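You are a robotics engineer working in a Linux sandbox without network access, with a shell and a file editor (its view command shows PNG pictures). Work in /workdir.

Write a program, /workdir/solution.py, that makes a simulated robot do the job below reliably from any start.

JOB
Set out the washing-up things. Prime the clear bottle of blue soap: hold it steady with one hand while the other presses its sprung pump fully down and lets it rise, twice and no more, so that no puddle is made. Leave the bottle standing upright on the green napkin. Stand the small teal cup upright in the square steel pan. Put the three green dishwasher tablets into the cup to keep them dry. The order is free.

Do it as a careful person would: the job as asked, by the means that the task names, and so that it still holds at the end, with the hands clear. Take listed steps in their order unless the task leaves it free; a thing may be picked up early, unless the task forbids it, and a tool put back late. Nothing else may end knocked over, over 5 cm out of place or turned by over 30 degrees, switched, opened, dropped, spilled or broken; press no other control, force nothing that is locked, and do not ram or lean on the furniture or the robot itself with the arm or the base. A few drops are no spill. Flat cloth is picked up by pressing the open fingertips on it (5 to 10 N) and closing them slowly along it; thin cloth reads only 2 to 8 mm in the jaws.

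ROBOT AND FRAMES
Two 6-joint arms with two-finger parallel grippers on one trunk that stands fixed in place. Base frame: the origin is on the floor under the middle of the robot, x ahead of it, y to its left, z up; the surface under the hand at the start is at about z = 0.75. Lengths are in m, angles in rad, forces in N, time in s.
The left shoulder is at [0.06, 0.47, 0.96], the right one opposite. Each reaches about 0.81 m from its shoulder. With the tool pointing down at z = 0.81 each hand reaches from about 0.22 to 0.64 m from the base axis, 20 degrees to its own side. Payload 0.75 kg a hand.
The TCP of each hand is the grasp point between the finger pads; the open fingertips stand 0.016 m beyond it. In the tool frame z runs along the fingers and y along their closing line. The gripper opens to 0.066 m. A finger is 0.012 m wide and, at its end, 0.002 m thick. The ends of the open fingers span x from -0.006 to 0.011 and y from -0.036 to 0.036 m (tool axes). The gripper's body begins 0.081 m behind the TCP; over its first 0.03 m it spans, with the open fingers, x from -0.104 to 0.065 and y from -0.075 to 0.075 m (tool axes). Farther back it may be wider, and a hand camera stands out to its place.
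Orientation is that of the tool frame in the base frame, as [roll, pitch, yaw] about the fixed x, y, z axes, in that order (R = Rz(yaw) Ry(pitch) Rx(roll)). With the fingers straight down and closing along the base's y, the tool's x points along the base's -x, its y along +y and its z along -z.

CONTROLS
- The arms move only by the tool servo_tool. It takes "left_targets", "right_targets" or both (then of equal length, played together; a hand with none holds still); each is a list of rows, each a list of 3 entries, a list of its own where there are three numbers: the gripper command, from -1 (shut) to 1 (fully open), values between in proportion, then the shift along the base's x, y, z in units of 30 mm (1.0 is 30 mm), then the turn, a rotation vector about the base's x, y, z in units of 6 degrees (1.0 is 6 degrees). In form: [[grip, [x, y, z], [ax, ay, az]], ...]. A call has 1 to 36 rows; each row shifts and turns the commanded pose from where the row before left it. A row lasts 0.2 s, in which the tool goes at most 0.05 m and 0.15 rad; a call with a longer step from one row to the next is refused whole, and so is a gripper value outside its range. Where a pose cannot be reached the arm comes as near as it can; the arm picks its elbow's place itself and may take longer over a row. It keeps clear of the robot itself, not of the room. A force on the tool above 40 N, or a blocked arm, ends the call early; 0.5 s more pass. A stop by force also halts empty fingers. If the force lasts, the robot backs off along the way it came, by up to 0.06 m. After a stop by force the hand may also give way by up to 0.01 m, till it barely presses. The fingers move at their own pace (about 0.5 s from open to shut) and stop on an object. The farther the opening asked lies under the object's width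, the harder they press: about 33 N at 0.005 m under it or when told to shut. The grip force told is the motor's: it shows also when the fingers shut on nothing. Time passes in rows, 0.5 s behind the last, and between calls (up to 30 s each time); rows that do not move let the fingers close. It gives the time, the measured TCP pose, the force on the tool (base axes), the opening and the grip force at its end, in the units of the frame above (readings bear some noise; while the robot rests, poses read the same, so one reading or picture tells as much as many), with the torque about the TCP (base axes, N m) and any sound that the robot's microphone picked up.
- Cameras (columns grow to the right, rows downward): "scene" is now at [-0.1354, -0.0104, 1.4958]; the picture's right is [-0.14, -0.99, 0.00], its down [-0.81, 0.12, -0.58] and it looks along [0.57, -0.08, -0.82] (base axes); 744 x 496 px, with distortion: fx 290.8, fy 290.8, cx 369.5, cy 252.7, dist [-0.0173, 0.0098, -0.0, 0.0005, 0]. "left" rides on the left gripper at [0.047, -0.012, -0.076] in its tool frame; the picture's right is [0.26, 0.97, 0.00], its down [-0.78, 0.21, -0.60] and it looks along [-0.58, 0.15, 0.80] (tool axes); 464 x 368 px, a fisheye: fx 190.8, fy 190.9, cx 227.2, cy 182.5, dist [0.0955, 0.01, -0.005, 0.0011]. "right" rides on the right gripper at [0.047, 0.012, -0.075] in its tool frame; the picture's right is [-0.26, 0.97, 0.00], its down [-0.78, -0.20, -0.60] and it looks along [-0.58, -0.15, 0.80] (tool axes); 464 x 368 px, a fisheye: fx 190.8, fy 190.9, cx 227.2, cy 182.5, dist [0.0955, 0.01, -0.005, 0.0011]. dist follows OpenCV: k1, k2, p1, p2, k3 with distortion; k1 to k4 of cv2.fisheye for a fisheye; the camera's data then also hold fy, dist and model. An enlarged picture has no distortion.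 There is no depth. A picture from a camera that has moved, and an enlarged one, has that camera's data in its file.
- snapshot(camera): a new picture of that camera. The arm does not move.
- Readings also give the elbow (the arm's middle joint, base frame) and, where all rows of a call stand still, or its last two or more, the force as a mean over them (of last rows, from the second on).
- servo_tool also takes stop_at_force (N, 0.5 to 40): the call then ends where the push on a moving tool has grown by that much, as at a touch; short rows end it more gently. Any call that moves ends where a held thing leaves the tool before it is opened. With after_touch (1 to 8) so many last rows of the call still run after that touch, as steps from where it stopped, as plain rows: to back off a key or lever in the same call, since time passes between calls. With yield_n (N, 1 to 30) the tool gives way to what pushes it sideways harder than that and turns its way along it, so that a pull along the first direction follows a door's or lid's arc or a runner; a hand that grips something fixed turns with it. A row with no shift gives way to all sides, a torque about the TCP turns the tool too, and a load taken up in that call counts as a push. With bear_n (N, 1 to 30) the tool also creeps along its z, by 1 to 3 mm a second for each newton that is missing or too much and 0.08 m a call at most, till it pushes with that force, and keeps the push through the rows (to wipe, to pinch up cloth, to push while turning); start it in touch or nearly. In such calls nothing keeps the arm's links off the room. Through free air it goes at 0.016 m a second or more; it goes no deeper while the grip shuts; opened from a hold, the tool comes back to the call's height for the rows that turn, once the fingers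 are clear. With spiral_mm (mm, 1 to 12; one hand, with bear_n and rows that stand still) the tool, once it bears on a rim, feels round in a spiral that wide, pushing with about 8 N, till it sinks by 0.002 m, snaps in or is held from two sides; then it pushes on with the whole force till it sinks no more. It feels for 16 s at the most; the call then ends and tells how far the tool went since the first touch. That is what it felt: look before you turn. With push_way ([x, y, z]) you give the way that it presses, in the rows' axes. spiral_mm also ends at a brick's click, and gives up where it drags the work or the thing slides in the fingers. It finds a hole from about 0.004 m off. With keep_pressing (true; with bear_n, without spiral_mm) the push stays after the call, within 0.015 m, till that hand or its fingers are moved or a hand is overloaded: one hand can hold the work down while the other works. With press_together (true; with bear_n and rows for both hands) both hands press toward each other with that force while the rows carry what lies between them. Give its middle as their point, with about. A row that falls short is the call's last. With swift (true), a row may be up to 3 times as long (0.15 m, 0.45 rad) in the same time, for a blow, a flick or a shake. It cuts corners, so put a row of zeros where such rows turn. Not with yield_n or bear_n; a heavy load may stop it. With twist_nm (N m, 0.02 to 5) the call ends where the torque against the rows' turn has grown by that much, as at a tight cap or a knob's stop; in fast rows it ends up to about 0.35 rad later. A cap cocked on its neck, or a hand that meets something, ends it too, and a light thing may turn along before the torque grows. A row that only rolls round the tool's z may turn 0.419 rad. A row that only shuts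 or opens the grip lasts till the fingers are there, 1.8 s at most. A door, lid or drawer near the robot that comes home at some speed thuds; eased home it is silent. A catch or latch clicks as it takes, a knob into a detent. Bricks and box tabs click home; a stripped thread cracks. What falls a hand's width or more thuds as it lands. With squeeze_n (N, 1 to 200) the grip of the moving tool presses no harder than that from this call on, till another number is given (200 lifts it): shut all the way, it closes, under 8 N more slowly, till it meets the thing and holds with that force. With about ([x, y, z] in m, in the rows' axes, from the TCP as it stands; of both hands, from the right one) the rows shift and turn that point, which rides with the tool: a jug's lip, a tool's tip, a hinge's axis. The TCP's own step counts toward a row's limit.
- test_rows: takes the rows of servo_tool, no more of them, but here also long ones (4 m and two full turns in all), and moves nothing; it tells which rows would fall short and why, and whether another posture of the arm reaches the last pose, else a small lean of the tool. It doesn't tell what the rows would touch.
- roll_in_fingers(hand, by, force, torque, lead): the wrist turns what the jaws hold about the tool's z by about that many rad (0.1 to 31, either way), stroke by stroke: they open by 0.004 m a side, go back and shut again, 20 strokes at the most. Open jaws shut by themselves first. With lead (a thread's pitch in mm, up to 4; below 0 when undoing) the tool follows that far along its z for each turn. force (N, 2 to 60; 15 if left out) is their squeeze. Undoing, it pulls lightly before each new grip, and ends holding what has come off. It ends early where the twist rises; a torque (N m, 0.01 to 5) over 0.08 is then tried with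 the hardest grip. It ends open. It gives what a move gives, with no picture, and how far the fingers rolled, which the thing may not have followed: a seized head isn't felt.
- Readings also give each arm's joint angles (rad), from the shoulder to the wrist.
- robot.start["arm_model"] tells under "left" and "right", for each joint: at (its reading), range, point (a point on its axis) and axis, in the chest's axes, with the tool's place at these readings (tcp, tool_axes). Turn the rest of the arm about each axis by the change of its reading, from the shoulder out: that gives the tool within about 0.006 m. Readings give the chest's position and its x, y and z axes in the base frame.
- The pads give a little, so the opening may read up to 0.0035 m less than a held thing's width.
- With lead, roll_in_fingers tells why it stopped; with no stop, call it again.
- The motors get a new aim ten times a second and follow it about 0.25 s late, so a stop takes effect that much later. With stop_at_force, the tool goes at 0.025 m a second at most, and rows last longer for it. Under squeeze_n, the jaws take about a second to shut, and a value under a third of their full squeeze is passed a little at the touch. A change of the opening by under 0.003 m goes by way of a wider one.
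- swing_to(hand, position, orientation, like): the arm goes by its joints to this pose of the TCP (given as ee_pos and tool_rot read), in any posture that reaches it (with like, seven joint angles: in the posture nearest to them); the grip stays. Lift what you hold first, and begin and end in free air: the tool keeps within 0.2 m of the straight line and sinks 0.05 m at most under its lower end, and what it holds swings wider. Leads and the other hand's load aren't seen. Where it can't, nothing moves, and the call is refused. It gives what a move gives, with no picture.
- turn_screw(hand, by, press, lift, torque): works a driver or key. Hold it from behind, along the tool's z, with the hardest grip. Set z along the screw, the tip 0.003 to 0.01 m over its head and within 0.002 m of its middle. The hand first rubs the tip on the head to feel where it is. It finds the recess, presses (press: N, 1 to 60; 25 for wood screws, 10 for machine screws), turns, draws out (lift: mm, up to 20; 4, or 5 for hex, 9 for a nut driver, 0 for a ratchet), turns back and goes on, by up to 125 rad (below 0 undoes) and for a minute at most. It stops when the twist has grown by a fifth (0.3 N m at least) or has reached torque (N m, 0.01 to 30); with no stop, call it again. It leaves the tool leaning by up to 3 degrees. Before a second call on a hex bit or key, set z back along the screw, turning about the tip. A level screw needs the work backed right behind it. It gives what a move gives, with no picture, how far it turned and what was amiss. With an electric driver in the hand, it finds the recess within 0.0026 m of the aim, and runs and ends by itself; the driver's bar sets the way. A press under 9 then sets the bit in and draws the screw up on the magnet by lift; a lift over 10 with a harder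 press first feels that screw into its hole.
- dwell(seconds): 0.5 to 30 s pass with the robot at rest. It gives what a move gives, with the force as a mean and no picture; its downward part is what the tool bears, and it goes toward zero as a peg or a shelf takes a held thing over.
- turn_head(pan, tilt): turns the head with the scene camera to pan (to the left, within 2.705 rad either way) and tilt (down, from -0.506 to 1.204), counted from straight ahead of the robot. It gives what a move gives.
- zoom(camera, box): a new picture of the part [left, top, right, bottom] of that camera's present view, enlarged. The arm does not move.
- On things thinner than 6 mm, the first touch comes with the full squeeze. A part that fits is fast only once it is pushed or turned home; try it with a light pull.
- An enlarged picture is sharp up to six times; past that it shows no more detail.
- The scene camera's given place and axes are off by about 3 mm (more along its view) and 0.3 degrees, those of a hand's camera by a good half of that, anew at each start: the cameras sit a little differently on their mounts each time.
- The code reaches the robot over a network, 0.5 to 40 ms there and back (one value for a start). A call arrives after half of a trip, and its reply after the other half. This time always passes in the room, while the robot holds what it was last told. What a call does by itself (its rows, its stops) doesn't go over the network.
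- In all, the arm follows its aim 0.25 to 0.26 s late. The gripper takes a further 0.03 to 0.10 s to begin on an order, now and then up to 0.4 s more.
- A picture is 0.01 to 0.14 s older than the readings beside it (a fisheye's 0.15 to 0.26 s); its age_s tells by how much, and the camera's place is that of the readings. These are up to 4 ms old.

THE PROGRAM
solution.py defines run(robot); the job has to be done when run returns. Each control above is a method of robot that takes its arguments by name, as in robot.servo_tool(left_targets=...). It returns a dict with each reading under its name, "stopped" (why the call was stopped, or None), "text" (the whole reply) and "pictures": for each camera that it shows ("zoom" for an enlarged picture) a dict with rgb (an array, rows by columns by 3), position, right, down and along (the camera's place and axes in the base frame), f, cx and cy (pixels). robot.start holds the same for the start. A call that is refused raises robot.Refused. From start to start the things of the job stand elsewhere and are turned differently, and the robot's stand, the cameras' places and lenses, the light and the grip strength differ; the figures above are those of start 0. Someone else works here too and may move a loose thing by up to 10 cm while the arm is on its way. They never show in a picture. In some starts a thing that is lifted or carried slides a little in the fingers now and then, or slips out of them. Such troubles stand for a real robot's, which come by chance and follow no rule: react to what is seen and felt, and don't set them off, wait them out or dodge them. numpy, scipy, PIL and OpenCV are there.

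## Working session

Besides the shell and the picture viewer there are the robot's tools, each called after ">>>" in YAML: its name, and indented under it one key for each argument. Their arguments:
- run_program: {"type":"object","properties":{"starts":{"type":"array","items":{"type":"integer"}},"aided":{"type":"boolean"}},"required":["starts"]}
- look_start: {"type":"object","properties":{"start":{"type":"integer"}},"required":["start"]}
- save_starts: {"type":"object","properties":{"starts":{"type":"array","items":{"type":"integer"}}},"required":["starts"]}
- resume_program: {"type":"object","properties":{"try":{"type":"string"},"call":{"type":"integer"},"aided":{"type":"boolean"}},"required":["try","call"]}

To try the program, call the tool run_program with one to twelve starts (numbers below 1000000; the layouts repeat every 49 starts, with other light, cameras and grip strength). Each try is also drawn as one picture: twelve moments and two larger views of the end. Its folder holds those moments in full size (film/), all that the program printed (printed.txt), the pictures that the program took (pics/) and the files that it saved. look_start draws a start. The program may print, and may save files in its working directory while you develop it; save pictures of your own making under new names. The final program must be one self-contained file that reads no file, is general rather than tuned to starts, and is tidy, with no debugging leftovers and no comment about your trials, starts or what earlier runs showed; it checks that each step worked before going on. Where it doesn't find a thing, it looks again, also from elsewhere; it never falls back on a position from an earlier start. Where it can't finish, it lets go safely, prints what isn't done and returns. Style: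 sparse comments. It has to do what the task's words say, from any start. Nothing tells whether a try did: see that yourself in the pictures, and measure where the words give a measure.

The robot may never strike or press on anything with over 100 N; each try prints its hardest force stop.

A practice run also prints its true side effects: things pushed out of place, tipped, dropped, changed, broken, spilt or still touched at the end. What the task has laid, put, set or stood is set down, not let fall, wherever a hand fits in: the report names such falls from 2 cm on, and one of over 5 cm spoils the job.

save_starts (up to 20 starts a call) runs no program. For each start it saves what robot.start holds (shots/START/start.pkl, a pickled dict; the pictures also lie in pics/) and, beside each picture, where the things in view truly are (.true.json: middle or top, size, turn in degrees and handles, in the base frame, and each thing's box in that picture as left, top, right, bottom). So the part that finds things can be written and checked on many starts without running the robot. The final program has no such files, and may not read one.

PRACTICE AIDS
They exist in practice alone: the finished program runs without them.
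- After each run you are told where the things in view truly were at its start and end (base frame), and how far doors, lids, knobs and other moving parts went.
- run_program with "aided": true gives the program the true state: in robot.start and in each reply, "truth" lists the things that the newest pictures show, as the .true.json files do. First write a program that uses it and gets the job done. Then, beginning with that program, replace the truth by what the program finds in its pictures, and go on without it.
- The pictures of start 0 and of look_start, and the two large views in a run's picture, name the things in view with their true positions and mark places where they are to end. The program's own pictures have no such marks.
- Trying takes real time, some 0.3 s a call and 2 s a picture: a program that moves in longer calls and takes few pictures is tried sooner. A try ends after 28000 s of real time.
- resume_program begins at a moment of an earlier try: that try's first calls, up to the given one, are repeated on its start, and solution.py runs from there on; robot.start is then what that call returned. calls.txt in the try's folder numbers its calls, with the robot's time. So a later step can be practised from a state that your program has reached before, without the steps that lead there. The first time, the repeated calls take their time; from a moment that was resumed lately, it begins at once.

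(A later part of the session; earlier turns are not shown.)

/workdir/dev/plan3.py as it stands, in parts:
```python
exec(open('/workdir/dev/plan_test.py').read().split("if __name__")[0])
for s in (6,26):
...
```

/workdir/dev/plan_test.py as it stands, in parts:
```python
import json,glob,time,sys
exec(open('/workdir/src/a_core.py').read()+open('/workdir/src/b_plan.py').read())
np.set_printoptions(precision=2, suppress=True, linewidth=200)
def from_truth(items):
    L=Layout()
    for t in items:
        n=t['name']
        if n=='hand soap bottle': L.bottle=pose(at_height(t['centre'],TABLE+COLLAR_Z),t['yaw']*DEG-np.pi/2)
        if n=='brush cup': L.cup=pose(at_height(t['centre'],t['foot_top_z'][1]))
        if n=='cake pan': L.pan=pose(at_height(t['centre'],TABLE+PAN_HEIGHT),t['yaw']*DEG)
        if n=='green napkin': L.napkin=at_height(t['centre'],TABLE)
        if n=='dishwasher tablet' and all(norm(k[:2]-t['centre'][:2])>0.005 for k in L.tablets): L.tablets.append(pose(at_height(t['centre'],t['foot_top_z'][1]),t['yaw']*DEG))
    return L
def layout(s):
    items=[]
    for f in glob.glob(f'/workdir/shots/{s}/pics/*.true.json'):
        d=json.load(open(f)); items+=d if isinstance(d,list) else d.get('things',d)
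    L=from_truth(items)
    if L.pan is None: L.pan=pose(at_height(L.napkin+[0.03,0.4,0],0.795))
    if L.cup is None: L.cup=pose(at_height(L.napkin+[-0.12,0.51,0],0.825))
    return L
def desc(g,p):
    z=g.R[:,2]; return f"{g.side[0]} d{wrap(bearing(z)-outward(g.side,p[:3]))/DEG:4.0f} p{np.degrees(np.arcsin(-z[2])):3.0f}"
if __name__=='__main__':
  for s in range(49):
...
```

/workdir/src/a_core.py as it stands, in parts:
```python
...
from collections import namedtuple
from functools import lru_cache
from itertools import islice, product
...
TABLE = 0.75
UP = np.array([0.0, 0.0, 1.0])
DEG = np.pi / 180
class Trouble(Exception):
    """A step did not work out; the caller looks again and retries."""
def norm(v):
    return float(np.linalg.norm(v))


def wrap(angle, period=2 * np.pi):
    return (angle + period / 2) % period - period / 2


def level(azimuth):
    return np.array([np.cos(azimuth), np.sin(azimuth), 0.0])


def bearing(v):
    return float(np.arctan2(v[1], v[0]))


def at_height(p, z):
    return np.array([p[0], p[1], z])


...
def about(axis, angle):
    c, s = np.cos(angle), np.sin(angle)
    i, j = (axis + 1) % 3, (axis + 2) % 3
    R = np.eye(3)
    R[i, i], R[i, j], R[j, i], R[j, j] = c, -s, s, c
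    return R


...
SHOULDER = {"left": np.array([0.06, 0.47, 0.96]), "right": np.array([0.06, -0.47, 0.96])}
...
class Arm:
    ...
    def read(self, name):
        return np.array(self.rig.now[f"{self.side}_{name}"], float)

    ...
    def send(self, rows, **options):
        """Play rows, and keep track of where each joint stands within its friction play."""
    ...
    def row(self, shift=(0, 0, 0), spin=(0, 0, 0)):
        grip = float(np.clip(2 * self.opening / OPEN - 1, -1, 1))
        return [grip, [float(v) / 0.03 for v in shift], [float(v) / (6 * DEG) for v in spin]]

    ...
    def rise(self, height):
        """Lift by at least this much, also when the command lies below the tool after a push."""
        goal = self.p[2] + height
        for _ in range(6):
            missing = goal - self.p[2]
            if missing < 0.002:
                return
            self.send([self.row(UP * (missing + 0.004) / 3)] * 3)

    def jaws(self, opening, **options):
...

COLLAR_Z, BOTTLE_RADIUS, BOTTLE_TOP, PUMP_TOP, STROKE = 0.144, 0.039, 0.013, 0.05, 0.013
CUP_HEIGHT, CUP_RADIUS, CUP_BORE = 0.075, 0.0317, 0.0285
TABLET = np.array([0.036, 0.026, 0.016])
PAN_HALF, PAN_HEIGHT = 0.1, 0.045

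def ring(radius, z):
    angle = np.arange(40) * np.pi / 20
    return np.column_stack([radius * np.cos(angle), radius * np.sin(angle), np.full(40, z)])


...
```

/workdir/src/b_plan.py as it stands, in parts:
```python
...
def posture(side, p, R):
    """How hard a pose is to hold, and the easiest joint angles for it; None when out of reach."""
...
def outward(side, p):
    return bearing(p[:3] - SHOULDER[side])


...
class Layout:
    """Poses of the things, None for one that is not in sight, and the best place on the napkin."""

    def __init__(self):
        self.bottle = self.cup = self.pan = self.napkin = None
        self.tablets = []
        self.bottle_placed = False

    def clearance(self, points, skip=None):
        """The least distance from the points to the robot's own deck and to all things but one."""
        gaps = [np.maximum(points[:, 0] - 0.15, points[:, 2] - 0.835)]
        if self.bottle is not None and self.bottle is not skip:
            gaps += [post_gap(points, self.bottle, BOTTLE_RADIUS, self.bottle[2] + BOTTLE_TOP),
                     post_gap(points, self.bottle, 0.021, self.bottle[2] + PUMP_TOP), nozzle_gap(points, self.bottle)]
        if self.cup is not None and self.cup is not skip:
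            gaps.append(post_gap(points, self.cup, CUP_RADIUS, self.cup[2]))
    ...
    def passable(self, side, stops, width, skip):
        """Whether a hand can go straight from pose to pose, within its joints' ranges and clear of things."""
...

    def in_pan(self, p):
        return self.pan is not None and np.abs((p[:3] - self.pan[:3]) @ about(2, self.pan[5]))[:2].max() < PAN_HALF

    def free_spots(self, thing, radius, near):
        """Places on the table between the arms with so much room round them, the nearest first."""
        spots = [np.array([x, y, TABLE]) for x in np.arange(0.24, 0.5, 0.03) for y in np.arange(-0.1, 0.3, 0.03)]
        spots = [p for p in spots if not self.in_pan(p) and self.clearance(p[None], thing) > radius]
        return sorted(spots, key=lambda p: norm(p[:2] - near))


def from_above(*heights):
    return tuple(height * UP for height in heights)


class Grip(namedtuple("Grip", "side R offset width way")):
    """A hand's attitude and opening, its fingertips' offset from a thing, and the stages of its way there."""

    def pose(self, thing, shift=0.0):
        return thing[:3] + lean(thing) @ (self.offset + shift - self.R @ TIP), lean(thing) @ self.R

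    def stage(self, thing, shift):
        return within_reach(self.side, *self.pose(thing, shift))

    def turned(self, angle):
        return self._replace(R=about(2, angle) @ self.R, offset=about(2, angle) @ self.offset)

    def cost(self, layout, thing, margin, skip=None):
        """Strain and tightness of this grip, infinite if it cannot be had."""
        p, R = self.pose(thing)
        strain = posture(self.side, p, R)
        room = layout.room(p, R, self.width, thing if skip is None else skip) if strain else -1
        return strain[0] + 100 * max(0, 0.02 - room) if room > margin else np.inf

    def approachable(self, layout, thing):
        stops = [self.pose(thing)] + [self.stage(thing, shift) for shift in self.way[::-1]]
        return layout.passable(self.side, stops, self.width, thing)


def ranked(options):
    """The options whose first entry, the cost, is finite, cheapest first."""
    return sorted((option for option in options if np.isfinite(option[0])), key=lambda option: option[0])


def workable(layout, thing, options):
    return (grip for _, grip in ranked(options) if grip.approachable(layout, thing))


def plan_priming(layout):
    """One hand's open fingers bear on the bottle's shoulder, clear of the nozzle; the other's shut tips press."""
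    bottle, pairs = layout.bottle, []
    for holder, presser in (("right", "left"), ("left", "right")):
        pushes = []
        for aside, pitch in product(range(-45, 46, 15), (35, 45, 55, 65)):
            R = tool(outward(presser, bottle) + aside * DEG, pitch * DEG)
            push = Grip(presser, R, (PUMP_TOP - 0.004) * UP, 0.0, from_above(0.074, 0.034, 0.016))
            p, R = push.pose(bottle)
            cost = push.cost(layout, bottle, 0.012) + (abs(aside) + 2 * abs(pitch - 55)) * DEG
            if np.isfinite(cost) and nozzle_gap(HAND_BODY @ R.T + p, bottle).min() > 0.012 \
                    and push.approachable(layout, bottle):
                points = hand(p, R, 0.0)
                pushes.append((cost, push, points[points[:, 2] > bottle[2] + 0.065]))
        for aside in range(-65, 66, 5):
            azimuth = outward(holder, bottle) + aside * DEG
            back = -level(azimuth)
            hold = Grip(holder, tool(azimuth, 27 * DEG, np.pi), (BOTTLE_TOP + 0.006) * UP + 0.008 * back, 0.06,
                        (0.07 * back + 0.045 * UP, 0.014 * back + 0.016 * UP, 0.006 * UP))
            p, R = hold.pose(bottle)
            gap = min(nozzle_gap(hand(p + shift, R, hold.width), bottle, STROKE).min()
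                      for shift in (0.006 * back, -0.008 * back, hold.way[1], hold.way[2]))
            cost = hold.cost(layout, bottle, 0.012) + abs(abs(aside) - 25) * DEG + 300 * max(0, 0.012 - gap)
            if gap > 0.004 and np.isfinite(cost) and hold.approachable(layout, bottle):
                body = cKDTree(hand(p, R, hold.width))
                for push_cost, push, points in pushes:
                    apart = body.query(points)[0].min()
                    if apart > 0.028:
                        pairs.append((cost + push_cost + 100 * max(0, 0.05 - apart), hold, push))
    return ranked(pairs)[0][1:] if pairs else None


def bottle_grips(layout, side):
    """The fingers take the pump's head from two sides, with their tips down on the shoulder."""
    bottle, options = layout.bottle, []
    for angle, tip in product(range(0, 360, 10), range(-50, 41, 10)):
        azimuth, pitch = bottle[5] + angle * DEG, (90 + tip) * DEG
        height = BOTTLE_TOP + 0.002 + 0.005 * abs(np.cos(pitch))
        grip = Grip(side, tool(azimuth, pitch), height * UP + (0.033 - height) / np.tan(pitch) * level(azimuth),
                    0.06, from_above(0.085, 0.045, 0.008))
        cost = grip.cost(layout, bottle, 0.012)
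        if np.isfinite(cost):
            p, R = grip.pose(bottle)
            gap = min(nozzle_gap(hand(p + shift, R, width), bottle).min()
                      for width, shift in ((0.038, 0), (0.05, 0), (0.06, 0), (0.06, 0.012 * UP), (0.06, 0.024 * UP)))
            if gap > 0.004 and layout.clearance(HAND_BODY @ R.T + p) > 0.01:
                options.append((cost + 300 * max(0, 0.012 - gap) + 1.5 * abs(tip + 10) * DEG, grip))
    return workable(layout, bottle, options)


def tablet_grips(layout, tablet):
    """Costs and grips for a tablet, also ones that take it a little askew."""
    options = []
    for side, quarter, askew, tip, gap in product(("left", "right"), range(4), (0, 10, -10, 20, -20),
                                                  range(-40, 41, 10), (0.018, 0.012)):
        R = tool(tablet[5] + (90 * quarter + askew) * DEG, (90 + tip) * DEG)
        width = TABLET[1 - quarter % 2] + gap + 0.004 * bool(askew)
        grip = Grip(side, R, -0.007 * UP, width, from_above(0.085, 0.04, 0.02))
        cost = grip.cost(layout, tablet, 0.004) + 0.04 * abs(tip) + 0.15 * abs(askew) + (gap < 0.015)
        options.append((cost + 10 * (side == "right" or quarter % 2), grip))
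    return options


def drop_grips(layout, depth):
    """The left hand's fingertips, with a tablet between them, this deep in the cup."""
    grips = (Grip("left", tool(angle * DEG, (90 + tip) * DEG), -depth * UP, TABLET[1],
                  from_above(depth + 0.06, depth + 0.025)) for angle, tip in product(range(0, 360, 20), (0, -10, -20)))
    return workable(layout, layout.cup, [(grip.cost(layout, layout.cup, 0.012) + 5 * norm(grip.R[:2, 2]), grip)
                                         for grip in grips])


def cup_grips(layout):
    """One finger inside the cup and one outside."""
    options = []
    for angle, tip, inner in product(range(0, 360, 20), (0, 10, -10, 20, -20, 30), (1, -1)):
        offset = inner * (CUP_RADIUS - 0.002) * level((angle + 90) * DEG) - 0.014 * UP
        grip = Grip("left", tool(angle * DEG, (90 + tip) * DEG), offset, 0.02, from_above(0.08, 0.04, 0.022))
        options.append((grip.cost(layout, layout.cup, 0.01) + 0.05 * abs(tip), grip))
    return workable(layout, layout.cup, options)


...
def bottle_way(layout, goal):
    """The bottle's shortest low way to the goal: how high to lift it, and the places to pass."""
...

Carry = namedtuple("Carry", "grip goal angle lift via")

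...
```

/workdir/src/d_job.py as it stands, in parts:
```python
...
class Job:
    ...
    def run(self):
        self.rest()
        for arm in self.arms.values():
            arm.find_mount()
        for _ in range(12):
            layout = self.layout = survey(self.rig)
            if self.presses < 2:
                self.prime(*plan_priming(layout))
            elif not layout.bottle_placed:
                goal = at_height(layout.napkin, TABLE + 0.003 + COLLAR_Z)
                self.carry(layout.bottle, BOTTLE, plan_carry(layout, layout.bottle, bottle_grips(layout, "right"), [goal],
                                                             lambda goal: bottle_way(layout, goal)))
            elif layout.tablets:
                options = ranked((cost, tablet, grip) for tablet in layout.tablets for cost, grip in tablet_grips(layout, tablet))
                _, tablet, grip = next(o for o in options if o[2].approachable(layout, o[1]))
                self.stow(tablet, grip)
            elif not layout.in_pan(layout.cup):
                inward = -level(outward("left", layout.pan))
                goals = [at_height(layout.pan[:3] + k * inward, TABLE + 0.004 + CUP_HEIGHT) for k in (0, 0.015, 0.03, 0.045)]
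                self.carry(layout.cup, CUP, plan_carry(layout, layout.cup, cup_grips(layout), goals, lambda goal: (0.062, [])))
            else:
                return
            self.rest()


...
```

View /workdir/dev/v.png

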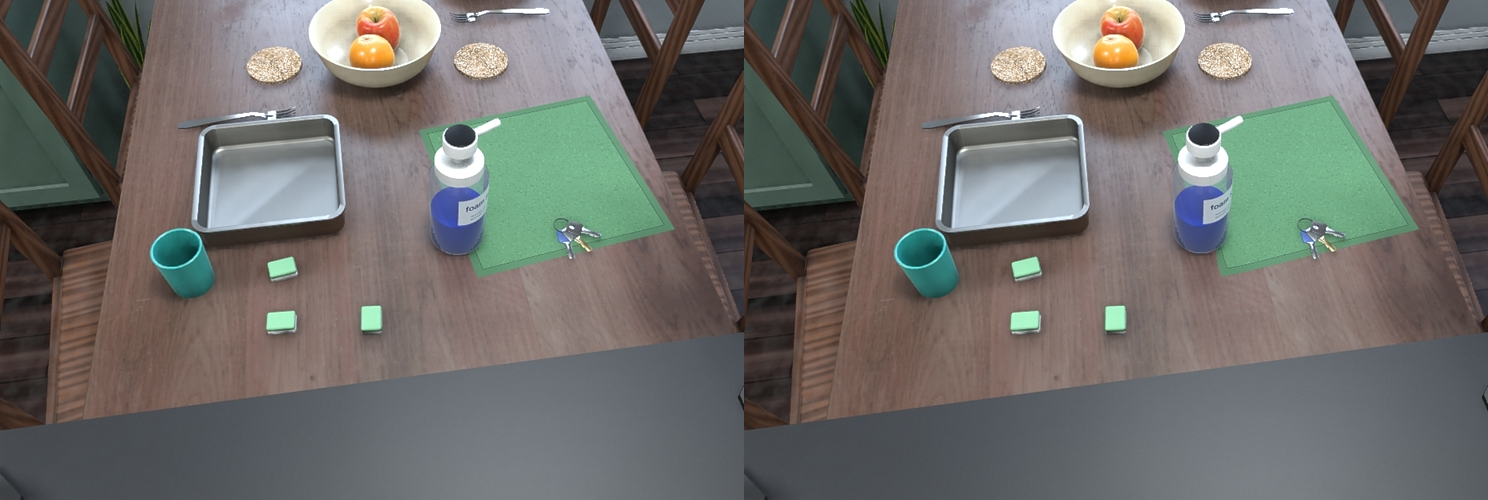

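```bash
cd /workdir; python - <<'EOF'
s=open('src/a_core.py').read()
s=s.replace("PAN_HALF, PAN_HEIGHT = 0.1, 0.045","PAN_HALF, PAN_HEIGHT, NAPKIN_HALF = 0.1, 0.045, 0.15")
s=s.replace("COLLAR_Z, BOTTLE_RADIUS, BOTTLE_TOP, PUMP_TOP, STROKE = 0.144, 0.039, 0.013, 0.05, 0.013","COLLAR_Z, BOTTLE_RADIUS, BOTTLE_TOP, PUMP_TOP, STROKE, SPOUT = 0.144, 0.039, 0.013, 0.05, 0.013, 0.062")
s=s.replace("""        for _ in range(6):
            missing = goal - self.p[2]
            if missing < 0.002:
                return
            self.send([self.row(UP * (missing + 0.004) / 3)] * 3)
""","""        for _ in range(12):
            missing = goal - self.p[2]
            if missing < 0.002:
                return
            self.send([self.row(UP * (missing + 0.006) / 3)] * 3)
        raise Trouble(f"the {self.side} arm does not rise")
""")
open('src/a_core.py','w').write(s)

s=open('src/b_plan.py').read()
s=s.replace('''    """Poses of the things, None for one that is not in sight, and the best place on the napkin."""

    def __init__(self):
        self.bottle = self.cup = self.pan = self.napkin = None
        self.tablets = []
        self.bottle_placed = False
''','''    """Poses of the things, None for one that is not in sight, and points where something else lies on the napkin."""

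    def __init__(self):
        self.bottle = self.cup = self.pan = self.napkin = None
        self.tablets = []
        self.clutter = np.zeros((0, 3))
''')
a=s.index("    def in_pan(self, p):"); b=s.index("def from_above")
s=s[:a]+'''    def in_pan(self, p):
        return self.pan is not None and inset(self.pan, PAN_HALF, p) > 0

    def on_napkin(self, p):
        return inset(self.napkin, NAPKIN_HALF, p)

    def space(self, p, skip):
        """How far round a place on the table nothing stands or lies."""
        p = at_height(p, TABLE)
        return min(self.clearance(p[None], skip), np.linalg.norm(self.clutter - p, axis=1).min(initial=1))

    def catch(self, bottle):
        """How much bare napkin there is round the point where the soap will land."""
        drip = bottle[:3] + SPOUT * level(bottle[5])
        return min(self.on_napkin(drip), self.space(drip, self.bottle))


def inset(square, half, p):
    return half - np.abs((p[:3] - square[:3]) @ about(2, square[5]))[:2].max()


def grid(middle, half, step):
    steps = np.arange(-half, half + 1e-6, step)
    return [np.array([middle[0] + x, middle[1] + y, middle[2]]) for x, y in product(steps, steps)]


'''+s[b:]
s=s.replace('''def workable(layout, thing, options):
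    return (grip for _, grip in ranked(options) if grip.approachable(layout, thing))
''','''def workable(layout, thing, options):
    return ((cost, grip) for cost, grip in ranked(options) if grip.approachable(layout, thing))
''')
s=s.replace("    return ranked(pairs)[0][1:] if pairs else None","    return min(pairs, key=lambda pair: pair[0], default=(np.inf, None, None))")
s=s.replace("from_above(0.085, 0.04, 0.02))","from_above(0.085, 0.045, 0.027, 0.013))")
s=s.replace("from_above(0.074, 0.034, 0.016))","from_above(0.074, 0.04, 0.022))")
s=s.replace("from_above(0.085, 0.045, 0.008))","from_above(0.085, 0.05, 0.025, 0.01))")
s=s.replace("from_above(depth + 0.06, depth + 0.025)) for angle, tip in product(range(0, 360, 20), (0, -10, -20)))",
 "from_above(depth + 0.065, depth + 0.04, depth + 0.022, depth + 0.004))\n             for angle, tip in product(range(0, 360, 20), (0, -10, -20)))")
s=s.replace("0.02, from_above(0.08, 0.04, 0.022))","0.02, from_above(0.08, 0.045, 0.022))")
s=s.replace("(0.07 * back + 0.045 * UP, 0.014 * back + 0.016 * UP, 0.006 * UP))","(0.07 * back + 0.05 * UP, 0.02 * back + 0.025 * UP, 0.004 * back + 0.009 * UP))")
a=s.index('Carry = namedtuple')
s=s[:a]+'''def priming_places(layout):
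    """Poses for the bottle, in reach of both arms, in which the napkin catches the soap."""
    options, places, trial = [], [], copy(layout)
    for p in grid(at_height(layout.napkin, TABLE + COLLAR_Z), 0.21, 0.015):
        reach = norm((p - SHOULDER["left"])[:2])
        if reach < 0.77 and layout.on_napkin(p) > -0.025 and layout.space(p, layout.bottle) > BOTTLE_RADIUS + 0.025:
            options.append((max(0, reach - 0.68) / 0.025 + 15 * max(0, 0.05 - layout.on_napkin(p)), p))
    for yaw in np.radians(range(0, 360, 20)):
        margins = [(cost, layout.catch(pose(p, yaw)), pose(p, yaw)) for cost, p in options]
        best = ranked((cost + 80 * max(0, 0.05 - margin), goal) for cost, margin, goal in margins if margin > 0.03)
        if best:
            cost, trial.bottle = best[0]
            places.append((cost + 0.5 * plan_priming(trial)[0], trial.bottle))
    return ranked(places)


def any_turn(places):
    return [(cost, pose(p, yaw)) for cost, p in places for yaw in np.radians(range(0, 360, 20))]


def napkin_places(layout):
    middle = at_height(layout.napkin, TABLE + COLLAR_Z)
    places = [(30 * norm(p - middle), p) for p in grid(middle, 0.06, 0.02)
              if layout.on_napkin(p) > 0.095 and layout.space(p, layout.bottle) > BOTTLE_RADIUS + 0.015]
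    return any_turn(ranked(places)[:9])


def halfway_places(layout, thing, middle, radius):
    """Free places near a point, for handing a thing on or taking a new grip."""
    places = [(20 * norm(p - middle), p) for p in grid(middle, 0.12, 0.03)
              if not layout.in_pan(p) and layout.space(p, thing) > radius]
    return any_turn(ranked(places)[:5])


def pan_places(layout):
    middle = at_height(layout.pan, TABLE + 0.004 + CUP_HEIGHT)
    return any_turn((25 * gap, middle - gap * level(outward("left", middle))) for gap in (0, 0.015, 0.03, 0.045))


class Carry(namedtuple("Carry", "grip goal angle lift via")):
    def pose(self, lift):
        return self.grip.turned(self.angle).pose(pose(self.goal[:3]), lift * UP)

    def stops(self):
        """The hand's poses on the way, the last one over the goal."""
        halfway = self.grip.turned(self.angle / 2)
        return [halfway.pose(pose(at_height(p, self.goal[2])), self.lift * UP) for p in self.via] + [self.pose(self.lift)]


def plan_carry(layout, thing, grips, goals, way):
    """The cheapest way to take the thing to one of the goals; way(goal) gives the lift and the places to pass."""
    options = []
    for (grip_cost, grip), (goal_cost, goal) in product(islice(grips, 60), goals):
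        angle = wrap(goal[5] - thing[5])
        strain = posture(grip.side, *grip.turned(angle).pose(pose(goal[:3])))
        if strain:
            options.append((grip_cost + goal_cost + strain[0] + 0.5 * abs(angle), grip, goal, angle))
    ways = {}
    for _, grip, goal, angle in ranked(options)[:300]:
        if grip.turned(angle).cost(layout, pose(goal[:3]), 0.01, thing) < np.inf:
            if tuple(goal[:2]) not in ways:
                ways[tuple(goal[:2])] = way(goal)
            lift, via = ways[tuple(goal[:2])]
            carry = Carry(grip, goal, angle, lift, via or [(thing[:3] + goal[:3]) / 2])
            stops = [grip.pose(thing), grip.pose(thing, lift * UP), *carry.stops()]
            if layout.passable(grip.side, stops, grip.width, thing):
                return carry
    return None


def plan_bottle(layout, goals):
    for side in ("right", "left"):
        carry = plan_carry(layout, layout.bottle, bottle_grips(layout, side), goals, lambda goal: bottle_way(layout, goal))
        if carry:
            return carry
    return None
'''
open('src/b_plan.py','w').write(s)
EOF
sed -i 's/^from functools import lru_cache/from copy import copy\nfrom functools import lru_cache/' src/a_core.py
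python - <<'EOF'
s=open('/workdir/dev/plan_test.py').read()
s=s.replace("if n=='green napkin': L.napkin=at_height(t['centre'],TABLE)","if n=='green napkin': L.napkin=pose(at_height(t['centre'],TABLE),bearing(np.subtract(t['corners'][1],t['corners'][0])))\n        if n=='bunch of keys': L.clutter=ring(0.035,0)+at_height(t['centre'],TABLE)")
s=s.replace("L.napkin+[","L.napkin[:3]+[")
s=s.split("if __name__")[0]+"if __name__: pass\n"
open('/workdir/dev/plan_test.py','w').write(s)
EOF
cat > dev/plan4.py <<'EOF'
exec(open('/workdir/dev/plan_test.py').read().split("if __name__")[0])
for s in range(int(sys.argv[1]),49,2):
    L=layout(s); t0=time.time(); out=[]
    for k in range(3):
        goals=priming_places(L); c=plan_bottle(L,goals)
        if c: break
        c=plan_bottle(L,halfway_places(L,L.bottle,np.array([0.36,-0.05,TABLE+COLLAR_Z]),0.06))
        out.append('relay '+(c and desc(c.grip,L.bottle) or 'NONE'))
        if not c: break
        L.bottle=c.goal
    if not c: print(s,out,len(goals)); continue
    out.append(desc(c.grip,L.bottle)+' t%4.0f l%.0f'%(c.angle/DEG,c.lift*1e3)); L.bottle=c.goal
    pc,h,p=plan_priming(L)
    out.append('n%d on%.0f catch%.0f dL%.0f pc%.1f %s/%s'%(len(goals),1e3*L.on_napkin(L.bottle),1e3*L.catch(L.bottle),1e3*norm((L.bottle[:3]-SHOULDER['left'])[:2]),pc,desc(h,L.bottle),desc(p,L.bottle)))
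    c=plan_bottle(L,napkin_places(L))
    out.append(c and desc(c.grip,L.bottle)+' t%4.0f on%.0f'%(c.angle/DEG,1e3*L.on_napkin(c.goal)))
    print(s,*out,'%.1fs'%(time.time()-t0),sep=' | ',flush=True)
EOF
(OMP_NUM_THREADS=1 python dev/plan4.py 0 > /tmp/a.txt & OMP_NUM_THREADS=1 python dev/plan4.py 1 > /tmp/b.txt; wait); cat /tmp/a.txt /tmp/b.txt | sort -n
```

```text
0 | r d  25 p 80 t-128 l20 | n12 on10 catch56 dL684 pc2.0 l d -25 p 27/r d  45 p 55 | r d -77 p 80 t   0 on150 | 7.3s
1 | r d  44 p 50 t-148 l20 | n12 on11 catch57 dL684 pc2.0 l d -25 p 27/r d  45 p 55 | r d -77 p 80 t   0 on150 | 5.8s
2 | r d   2 p 80 t-106 l20 | n12 on11 catch57 dL684 pc2.0 l d -25 p 27/r d  45 p 55 | r d -77 p 80 t   0 on150 | 7.7s
3 | r d  23 p 80 t-118 l20 | n12 on10 catch56 dL684 pc2.0 l d -25 p 27/r d  45 p 55 | r d -77 p 80 t   0 on150 | 5.2s
4 | r d  -8 p 60 t  81 l20 | n12 on-3 catch55 dL678 pc1.6 l d -35 p 27/r d  30 p 55 | r d  63 p 80 t   0 on150 | 8.5s
5 | r d -51 p 60 t  66 l20 | n18 on21 catch54 dL680 pc1.6 l d -35 p 27/r d  30 p 55 | r d   5 p 80 t   0 on150 | 7.6s
6 | r d  23 p 50 t-129 l20 | n14 on16 catch52 dL678 pc1.6 l d -30 p 27/r d  30 p 55 | r d -75 p 70 t  20 on150 | 8.7s
7 | r d  33 p 70 t  14 l20 | n9 on-15 catch47 dL715 pc1.9 l d -30 p 27/r d  30 p 55 | r d  48 p 80 t   0 on150 | 4.2s
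8 | r d  60 p 60 t  -6 l20 | n12 on-0 catch57 dL685 pc1.6 l d -35 p 27/r d  30 p 55 | r d  65 p 80 t   0 on150 | 6.8s
9 | r d -31 p 70 t 114 l20 | n10 on-3 catch55 dL703 pc1.6 l d -30 p 27/r d  30 p 55 | r d -93 p 80 t  40 on150 | 4.6s
10 | r d  57 p 70 t  11 l20 | n7 on-2 catch55 dL746 pc2.8 l d -20 p 27/r d  30 p 55 | r d -88 p 80 t   0 on150 | 2.9s
11 | l d  24 p 40 t -34 l20 | n17 on43 catch50 dL681 pc1.7 l d -30 p 27/r d  30 p 55 | r d -76 p 80 t   0 on150 | 6.1s
12 | r d  36 p 60 t-130 l20 | n10 on11 catch57 dL708 pc1.7 l d -30 p 27/r d  30 p 55 | r d -73 p 80 t  20 on150 | 3.8s
13 | r d  33 p 50 t-130 l20 | n14 on16 catch52 dL678 pc1.6 l d -30 p 27/r d  30 p 55 | r d -75 p 70 t  20 on150 | 5.0s
14 | r d  41 p 60 t  23 l20 | n10 on-2 catch55 dL703 pc1.6 l d -30 p 27/r d  30 p 55 | r d -93 p 80 t  40 on150 | 3.7s
15 | r d  42 p 40 t-143 l20 | n12 on10 catch56 dL684 pc2.0 l d -25 p 27/r d  45 p 55 | r d -77 p 80 t   0 on150 | 4.7s
16 | relay l d -44 p 50 | r d  26 p 80 t -60 l20 | n18 on63 catch50 dL667 pc2.3 r d  25 p 27/l d -15 p 45 | r d -16 p 80 t   0 on150 | 13.1s
17 | r d -40 p 60 t 124 l20 | n10 on-2 catch55 dL703 pc1.6 l d -30 p 27/r d  30 p 55 | r d -93 p 80 t  40 on150 | 4.7s
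18 | r d  48 p 50 t   7 l20 | n12 on-2 catch55 dL678 pc1.6 l d -35 p 27/r d  30 p 55 | r d  63 p 80 t   0 on150 | 4.7s
19 | r d -45 p 60 t -33 l20 | n12 on10 catch56 dL684 pc2.0 l d -25 p 27/r d  45 p 55 | r d -77 p 80 t   0 on150 | 5.1s
20 | r d -41 p 40 t -40 l20 | n17 on44 catch50 dL681 pc1.7 l d -30 p 27/r d  30 p 55 | r d -76 p 80 t   0 on150 | 6.3s
21 | r d -35 p 60 t 119 l20 | n12 on-3 catch55 dL678 pc1.6 l d -35 p 27/r d  30 p 55 | r d  63 p 80 t   0 on150 | 4.7s
22 | r d  30 p 50 t  35 l20 | n17 on31 catch50 dL676 pc1.5 l d -35 p 27/r d  30 p 55 | r d  64 p 80 t   0 on150 | 5.7s
23 | r d -40 p 80 t -43 l20 | n12 on10 catch56 dL684 pc2.0 l d -25 p 27/r d  45 p 55 | r d -77 p 80 t   0 on150 | 5.2s
24 | r d -33 p 40 t -37 l20 | n18 on16 catch57 dL678 pc1.6 l d -30 p 27/r d  30 p 55 | r d -75 p 70 t  20 on150 | 5.5s
25 | r d -46 p 60 t  62 l20 | n17 on21 catch52 dL680 pc1.6 l d -35 p 27/r d  30 p 55 | r d   5 p 80 t   0 on150 | 5.8s
26 | r d -65 p 60 t -10 l20 | n10 on10 catch56 dL708 pc1.7 l d -30 p 27/r d  30 p 55 | r d -73 p 80 t  20 on150 | 4.0s
27 | r d  14 p 40 t -63 l20 | n18 on63 catch50 dL667 pc2.3 r d  25 p 27/l d -15 p 45 | r d -16 p 80 t   0 on150 | 6.4s
28 | r d  26 p 50 t-115 l20 | n14 on16 catch52 dL678 pc1.6 l d -30 p 27/r d  30 p 55 | r d -75 p 70 t  20 on150 | 4.9s
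29 | r d -18 p 70 t  78 l20 | n12 on-3 catch55 dL678 pc1.6 l d -35 p 27/r d  30 p 55 | r d  63 p 80 t   0 on150 | 6.2s
30 | relay l d  12 p 50 | r d -84 p 80 t 120 l20 | n18 on15 catch50 dL682 pc1.6 l d -35 p 27/r d  30 p 55 | r d  46 p 70 t -20 on150 | 9.7s
31 | r d -44 p 60 t 128 l20 | n10 on-3 catch55 dL703 pc1.6 l d -30 p 27/r d  30 p 55 | r d -93 p 80 t  40 on150 | 3.9s
32 | r d -10 p 50 t  55 l20 | n18 on34 catch56 dL684 pc1.6 l d -35 p 27/r d  30 p 55 | r d  25 p 80 t   0 on150 | 8.0s
33 | r d  40 p 50 t  18 l20 | n8 on-3 catch55 dL731 pc2.1 l d -25 p 27/r d  30 p 55 | r d  71 p 60 t -60 on150 | 2.6s
34 | r d -37 p 60 t -42 l20 | n10 on11 catch57 dL708 pc1.7 l d -30 p 27/r d  30 p 55 | r d -73 p 80 t  20 on150 | 4.4s
35 | r d  27 p 80 t-113 l20 | n9 on10 catch56 dL708 pc1.7 l d -30 p 27/r d  30 p 55 | r d -73 p 80 t  20 on150 | 3.9s
36 | r d  34 p 60 t-142 l20 | n17 on44 catch50 dL681 pc1.7 l d -30 p 27/r d  30 p 55 | r d -76 p 80 t   0 on150 | 5.5s
37 | relay r d -34 p 50 | r d -82 p 80 t 160 l20 | n8 on10 catch56 dL735 pc2.2 l d -25 p 27/r d  30 p 55 | r d -69 p 60 t  20 on150 | 4.9s
38 | l d -13 p 50 t  -5 l20 | n14 on12 catch53 dL674 pc1.5 l d -35 p 27/r d  30 p 55 | r d  65 p 70 t -40 on150 | 5.0s
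39 | r d  21 p 60 t  42 l20 | n12 on-2 catch55 dL678 pc1.6 l d -35 p 27/r d  30 p 55 | r d  63 p 80 t   0 on150 | 4.9s
40 | r d -11 p 70 t -67 l20 | n10 on10 catch56 dL708 pc1.7 l d -30 p 27/r d  30 p 55 | r d -73 p 80 t  20 on150 | 3.8s
41 | r d  54 p 50 t   0 l20 | n12 on4 catch61 dL701 pc1.6 l d -30 p 27/r d  30 p 55 | r d  67 p 80 t   0 on150 | 4.4s
42 | r d -52 p 50 t 130 l20 | n10 on-3 catch55 dL703 pc1.6 l d -30 p 27/r d  30 p 55 | r d -93 p 80 t  40 on150 | 4.6s
43 | r d  39 p 40 t-130 l20 | n8 on10 catch56 dL735 pc2.2 l d -25 p 27/r d  30 p 55 | r d -69 p 60 t  20 on150 | 2.7s
44 | r d  39 p 40 t-131 l20 | n10 on10 catch56 dL708 pc1.7 l d -30 p 27/r d  30 p 55 | r d -73 p 80 t  20 on150 | 4.0s
45 | r d  33 p 70 t-130 l20 | n12 on10 catch56 dL684 pc2.0 l d -25 p 27/r d  45 p 55 | r d -77 p 80 t   0 on150 | 4.7s
46 | r d   7 p 80 t  67 l20 | n10 on3 catch45 dL701 pc1.7 l d -30 p 27/r d  30 p 55 | r d -74 p 80 t  20 on150 | 5.0s
47 | r d -50 p 50 t 109 l20 | n14 on2 catch62 dL679 pc1.6 l d -35 p 27/r d  30 p 55 | r d  46 p 70 t -20 on150 | 4.7s
48 | r d  24 p 50 t  39 l20 | n14 on13 catch53 dL674 pc1.5 l d -35 p 27/r d  30 p 55 | r d  65 p 70 t -40 on150 | 7.0s
```

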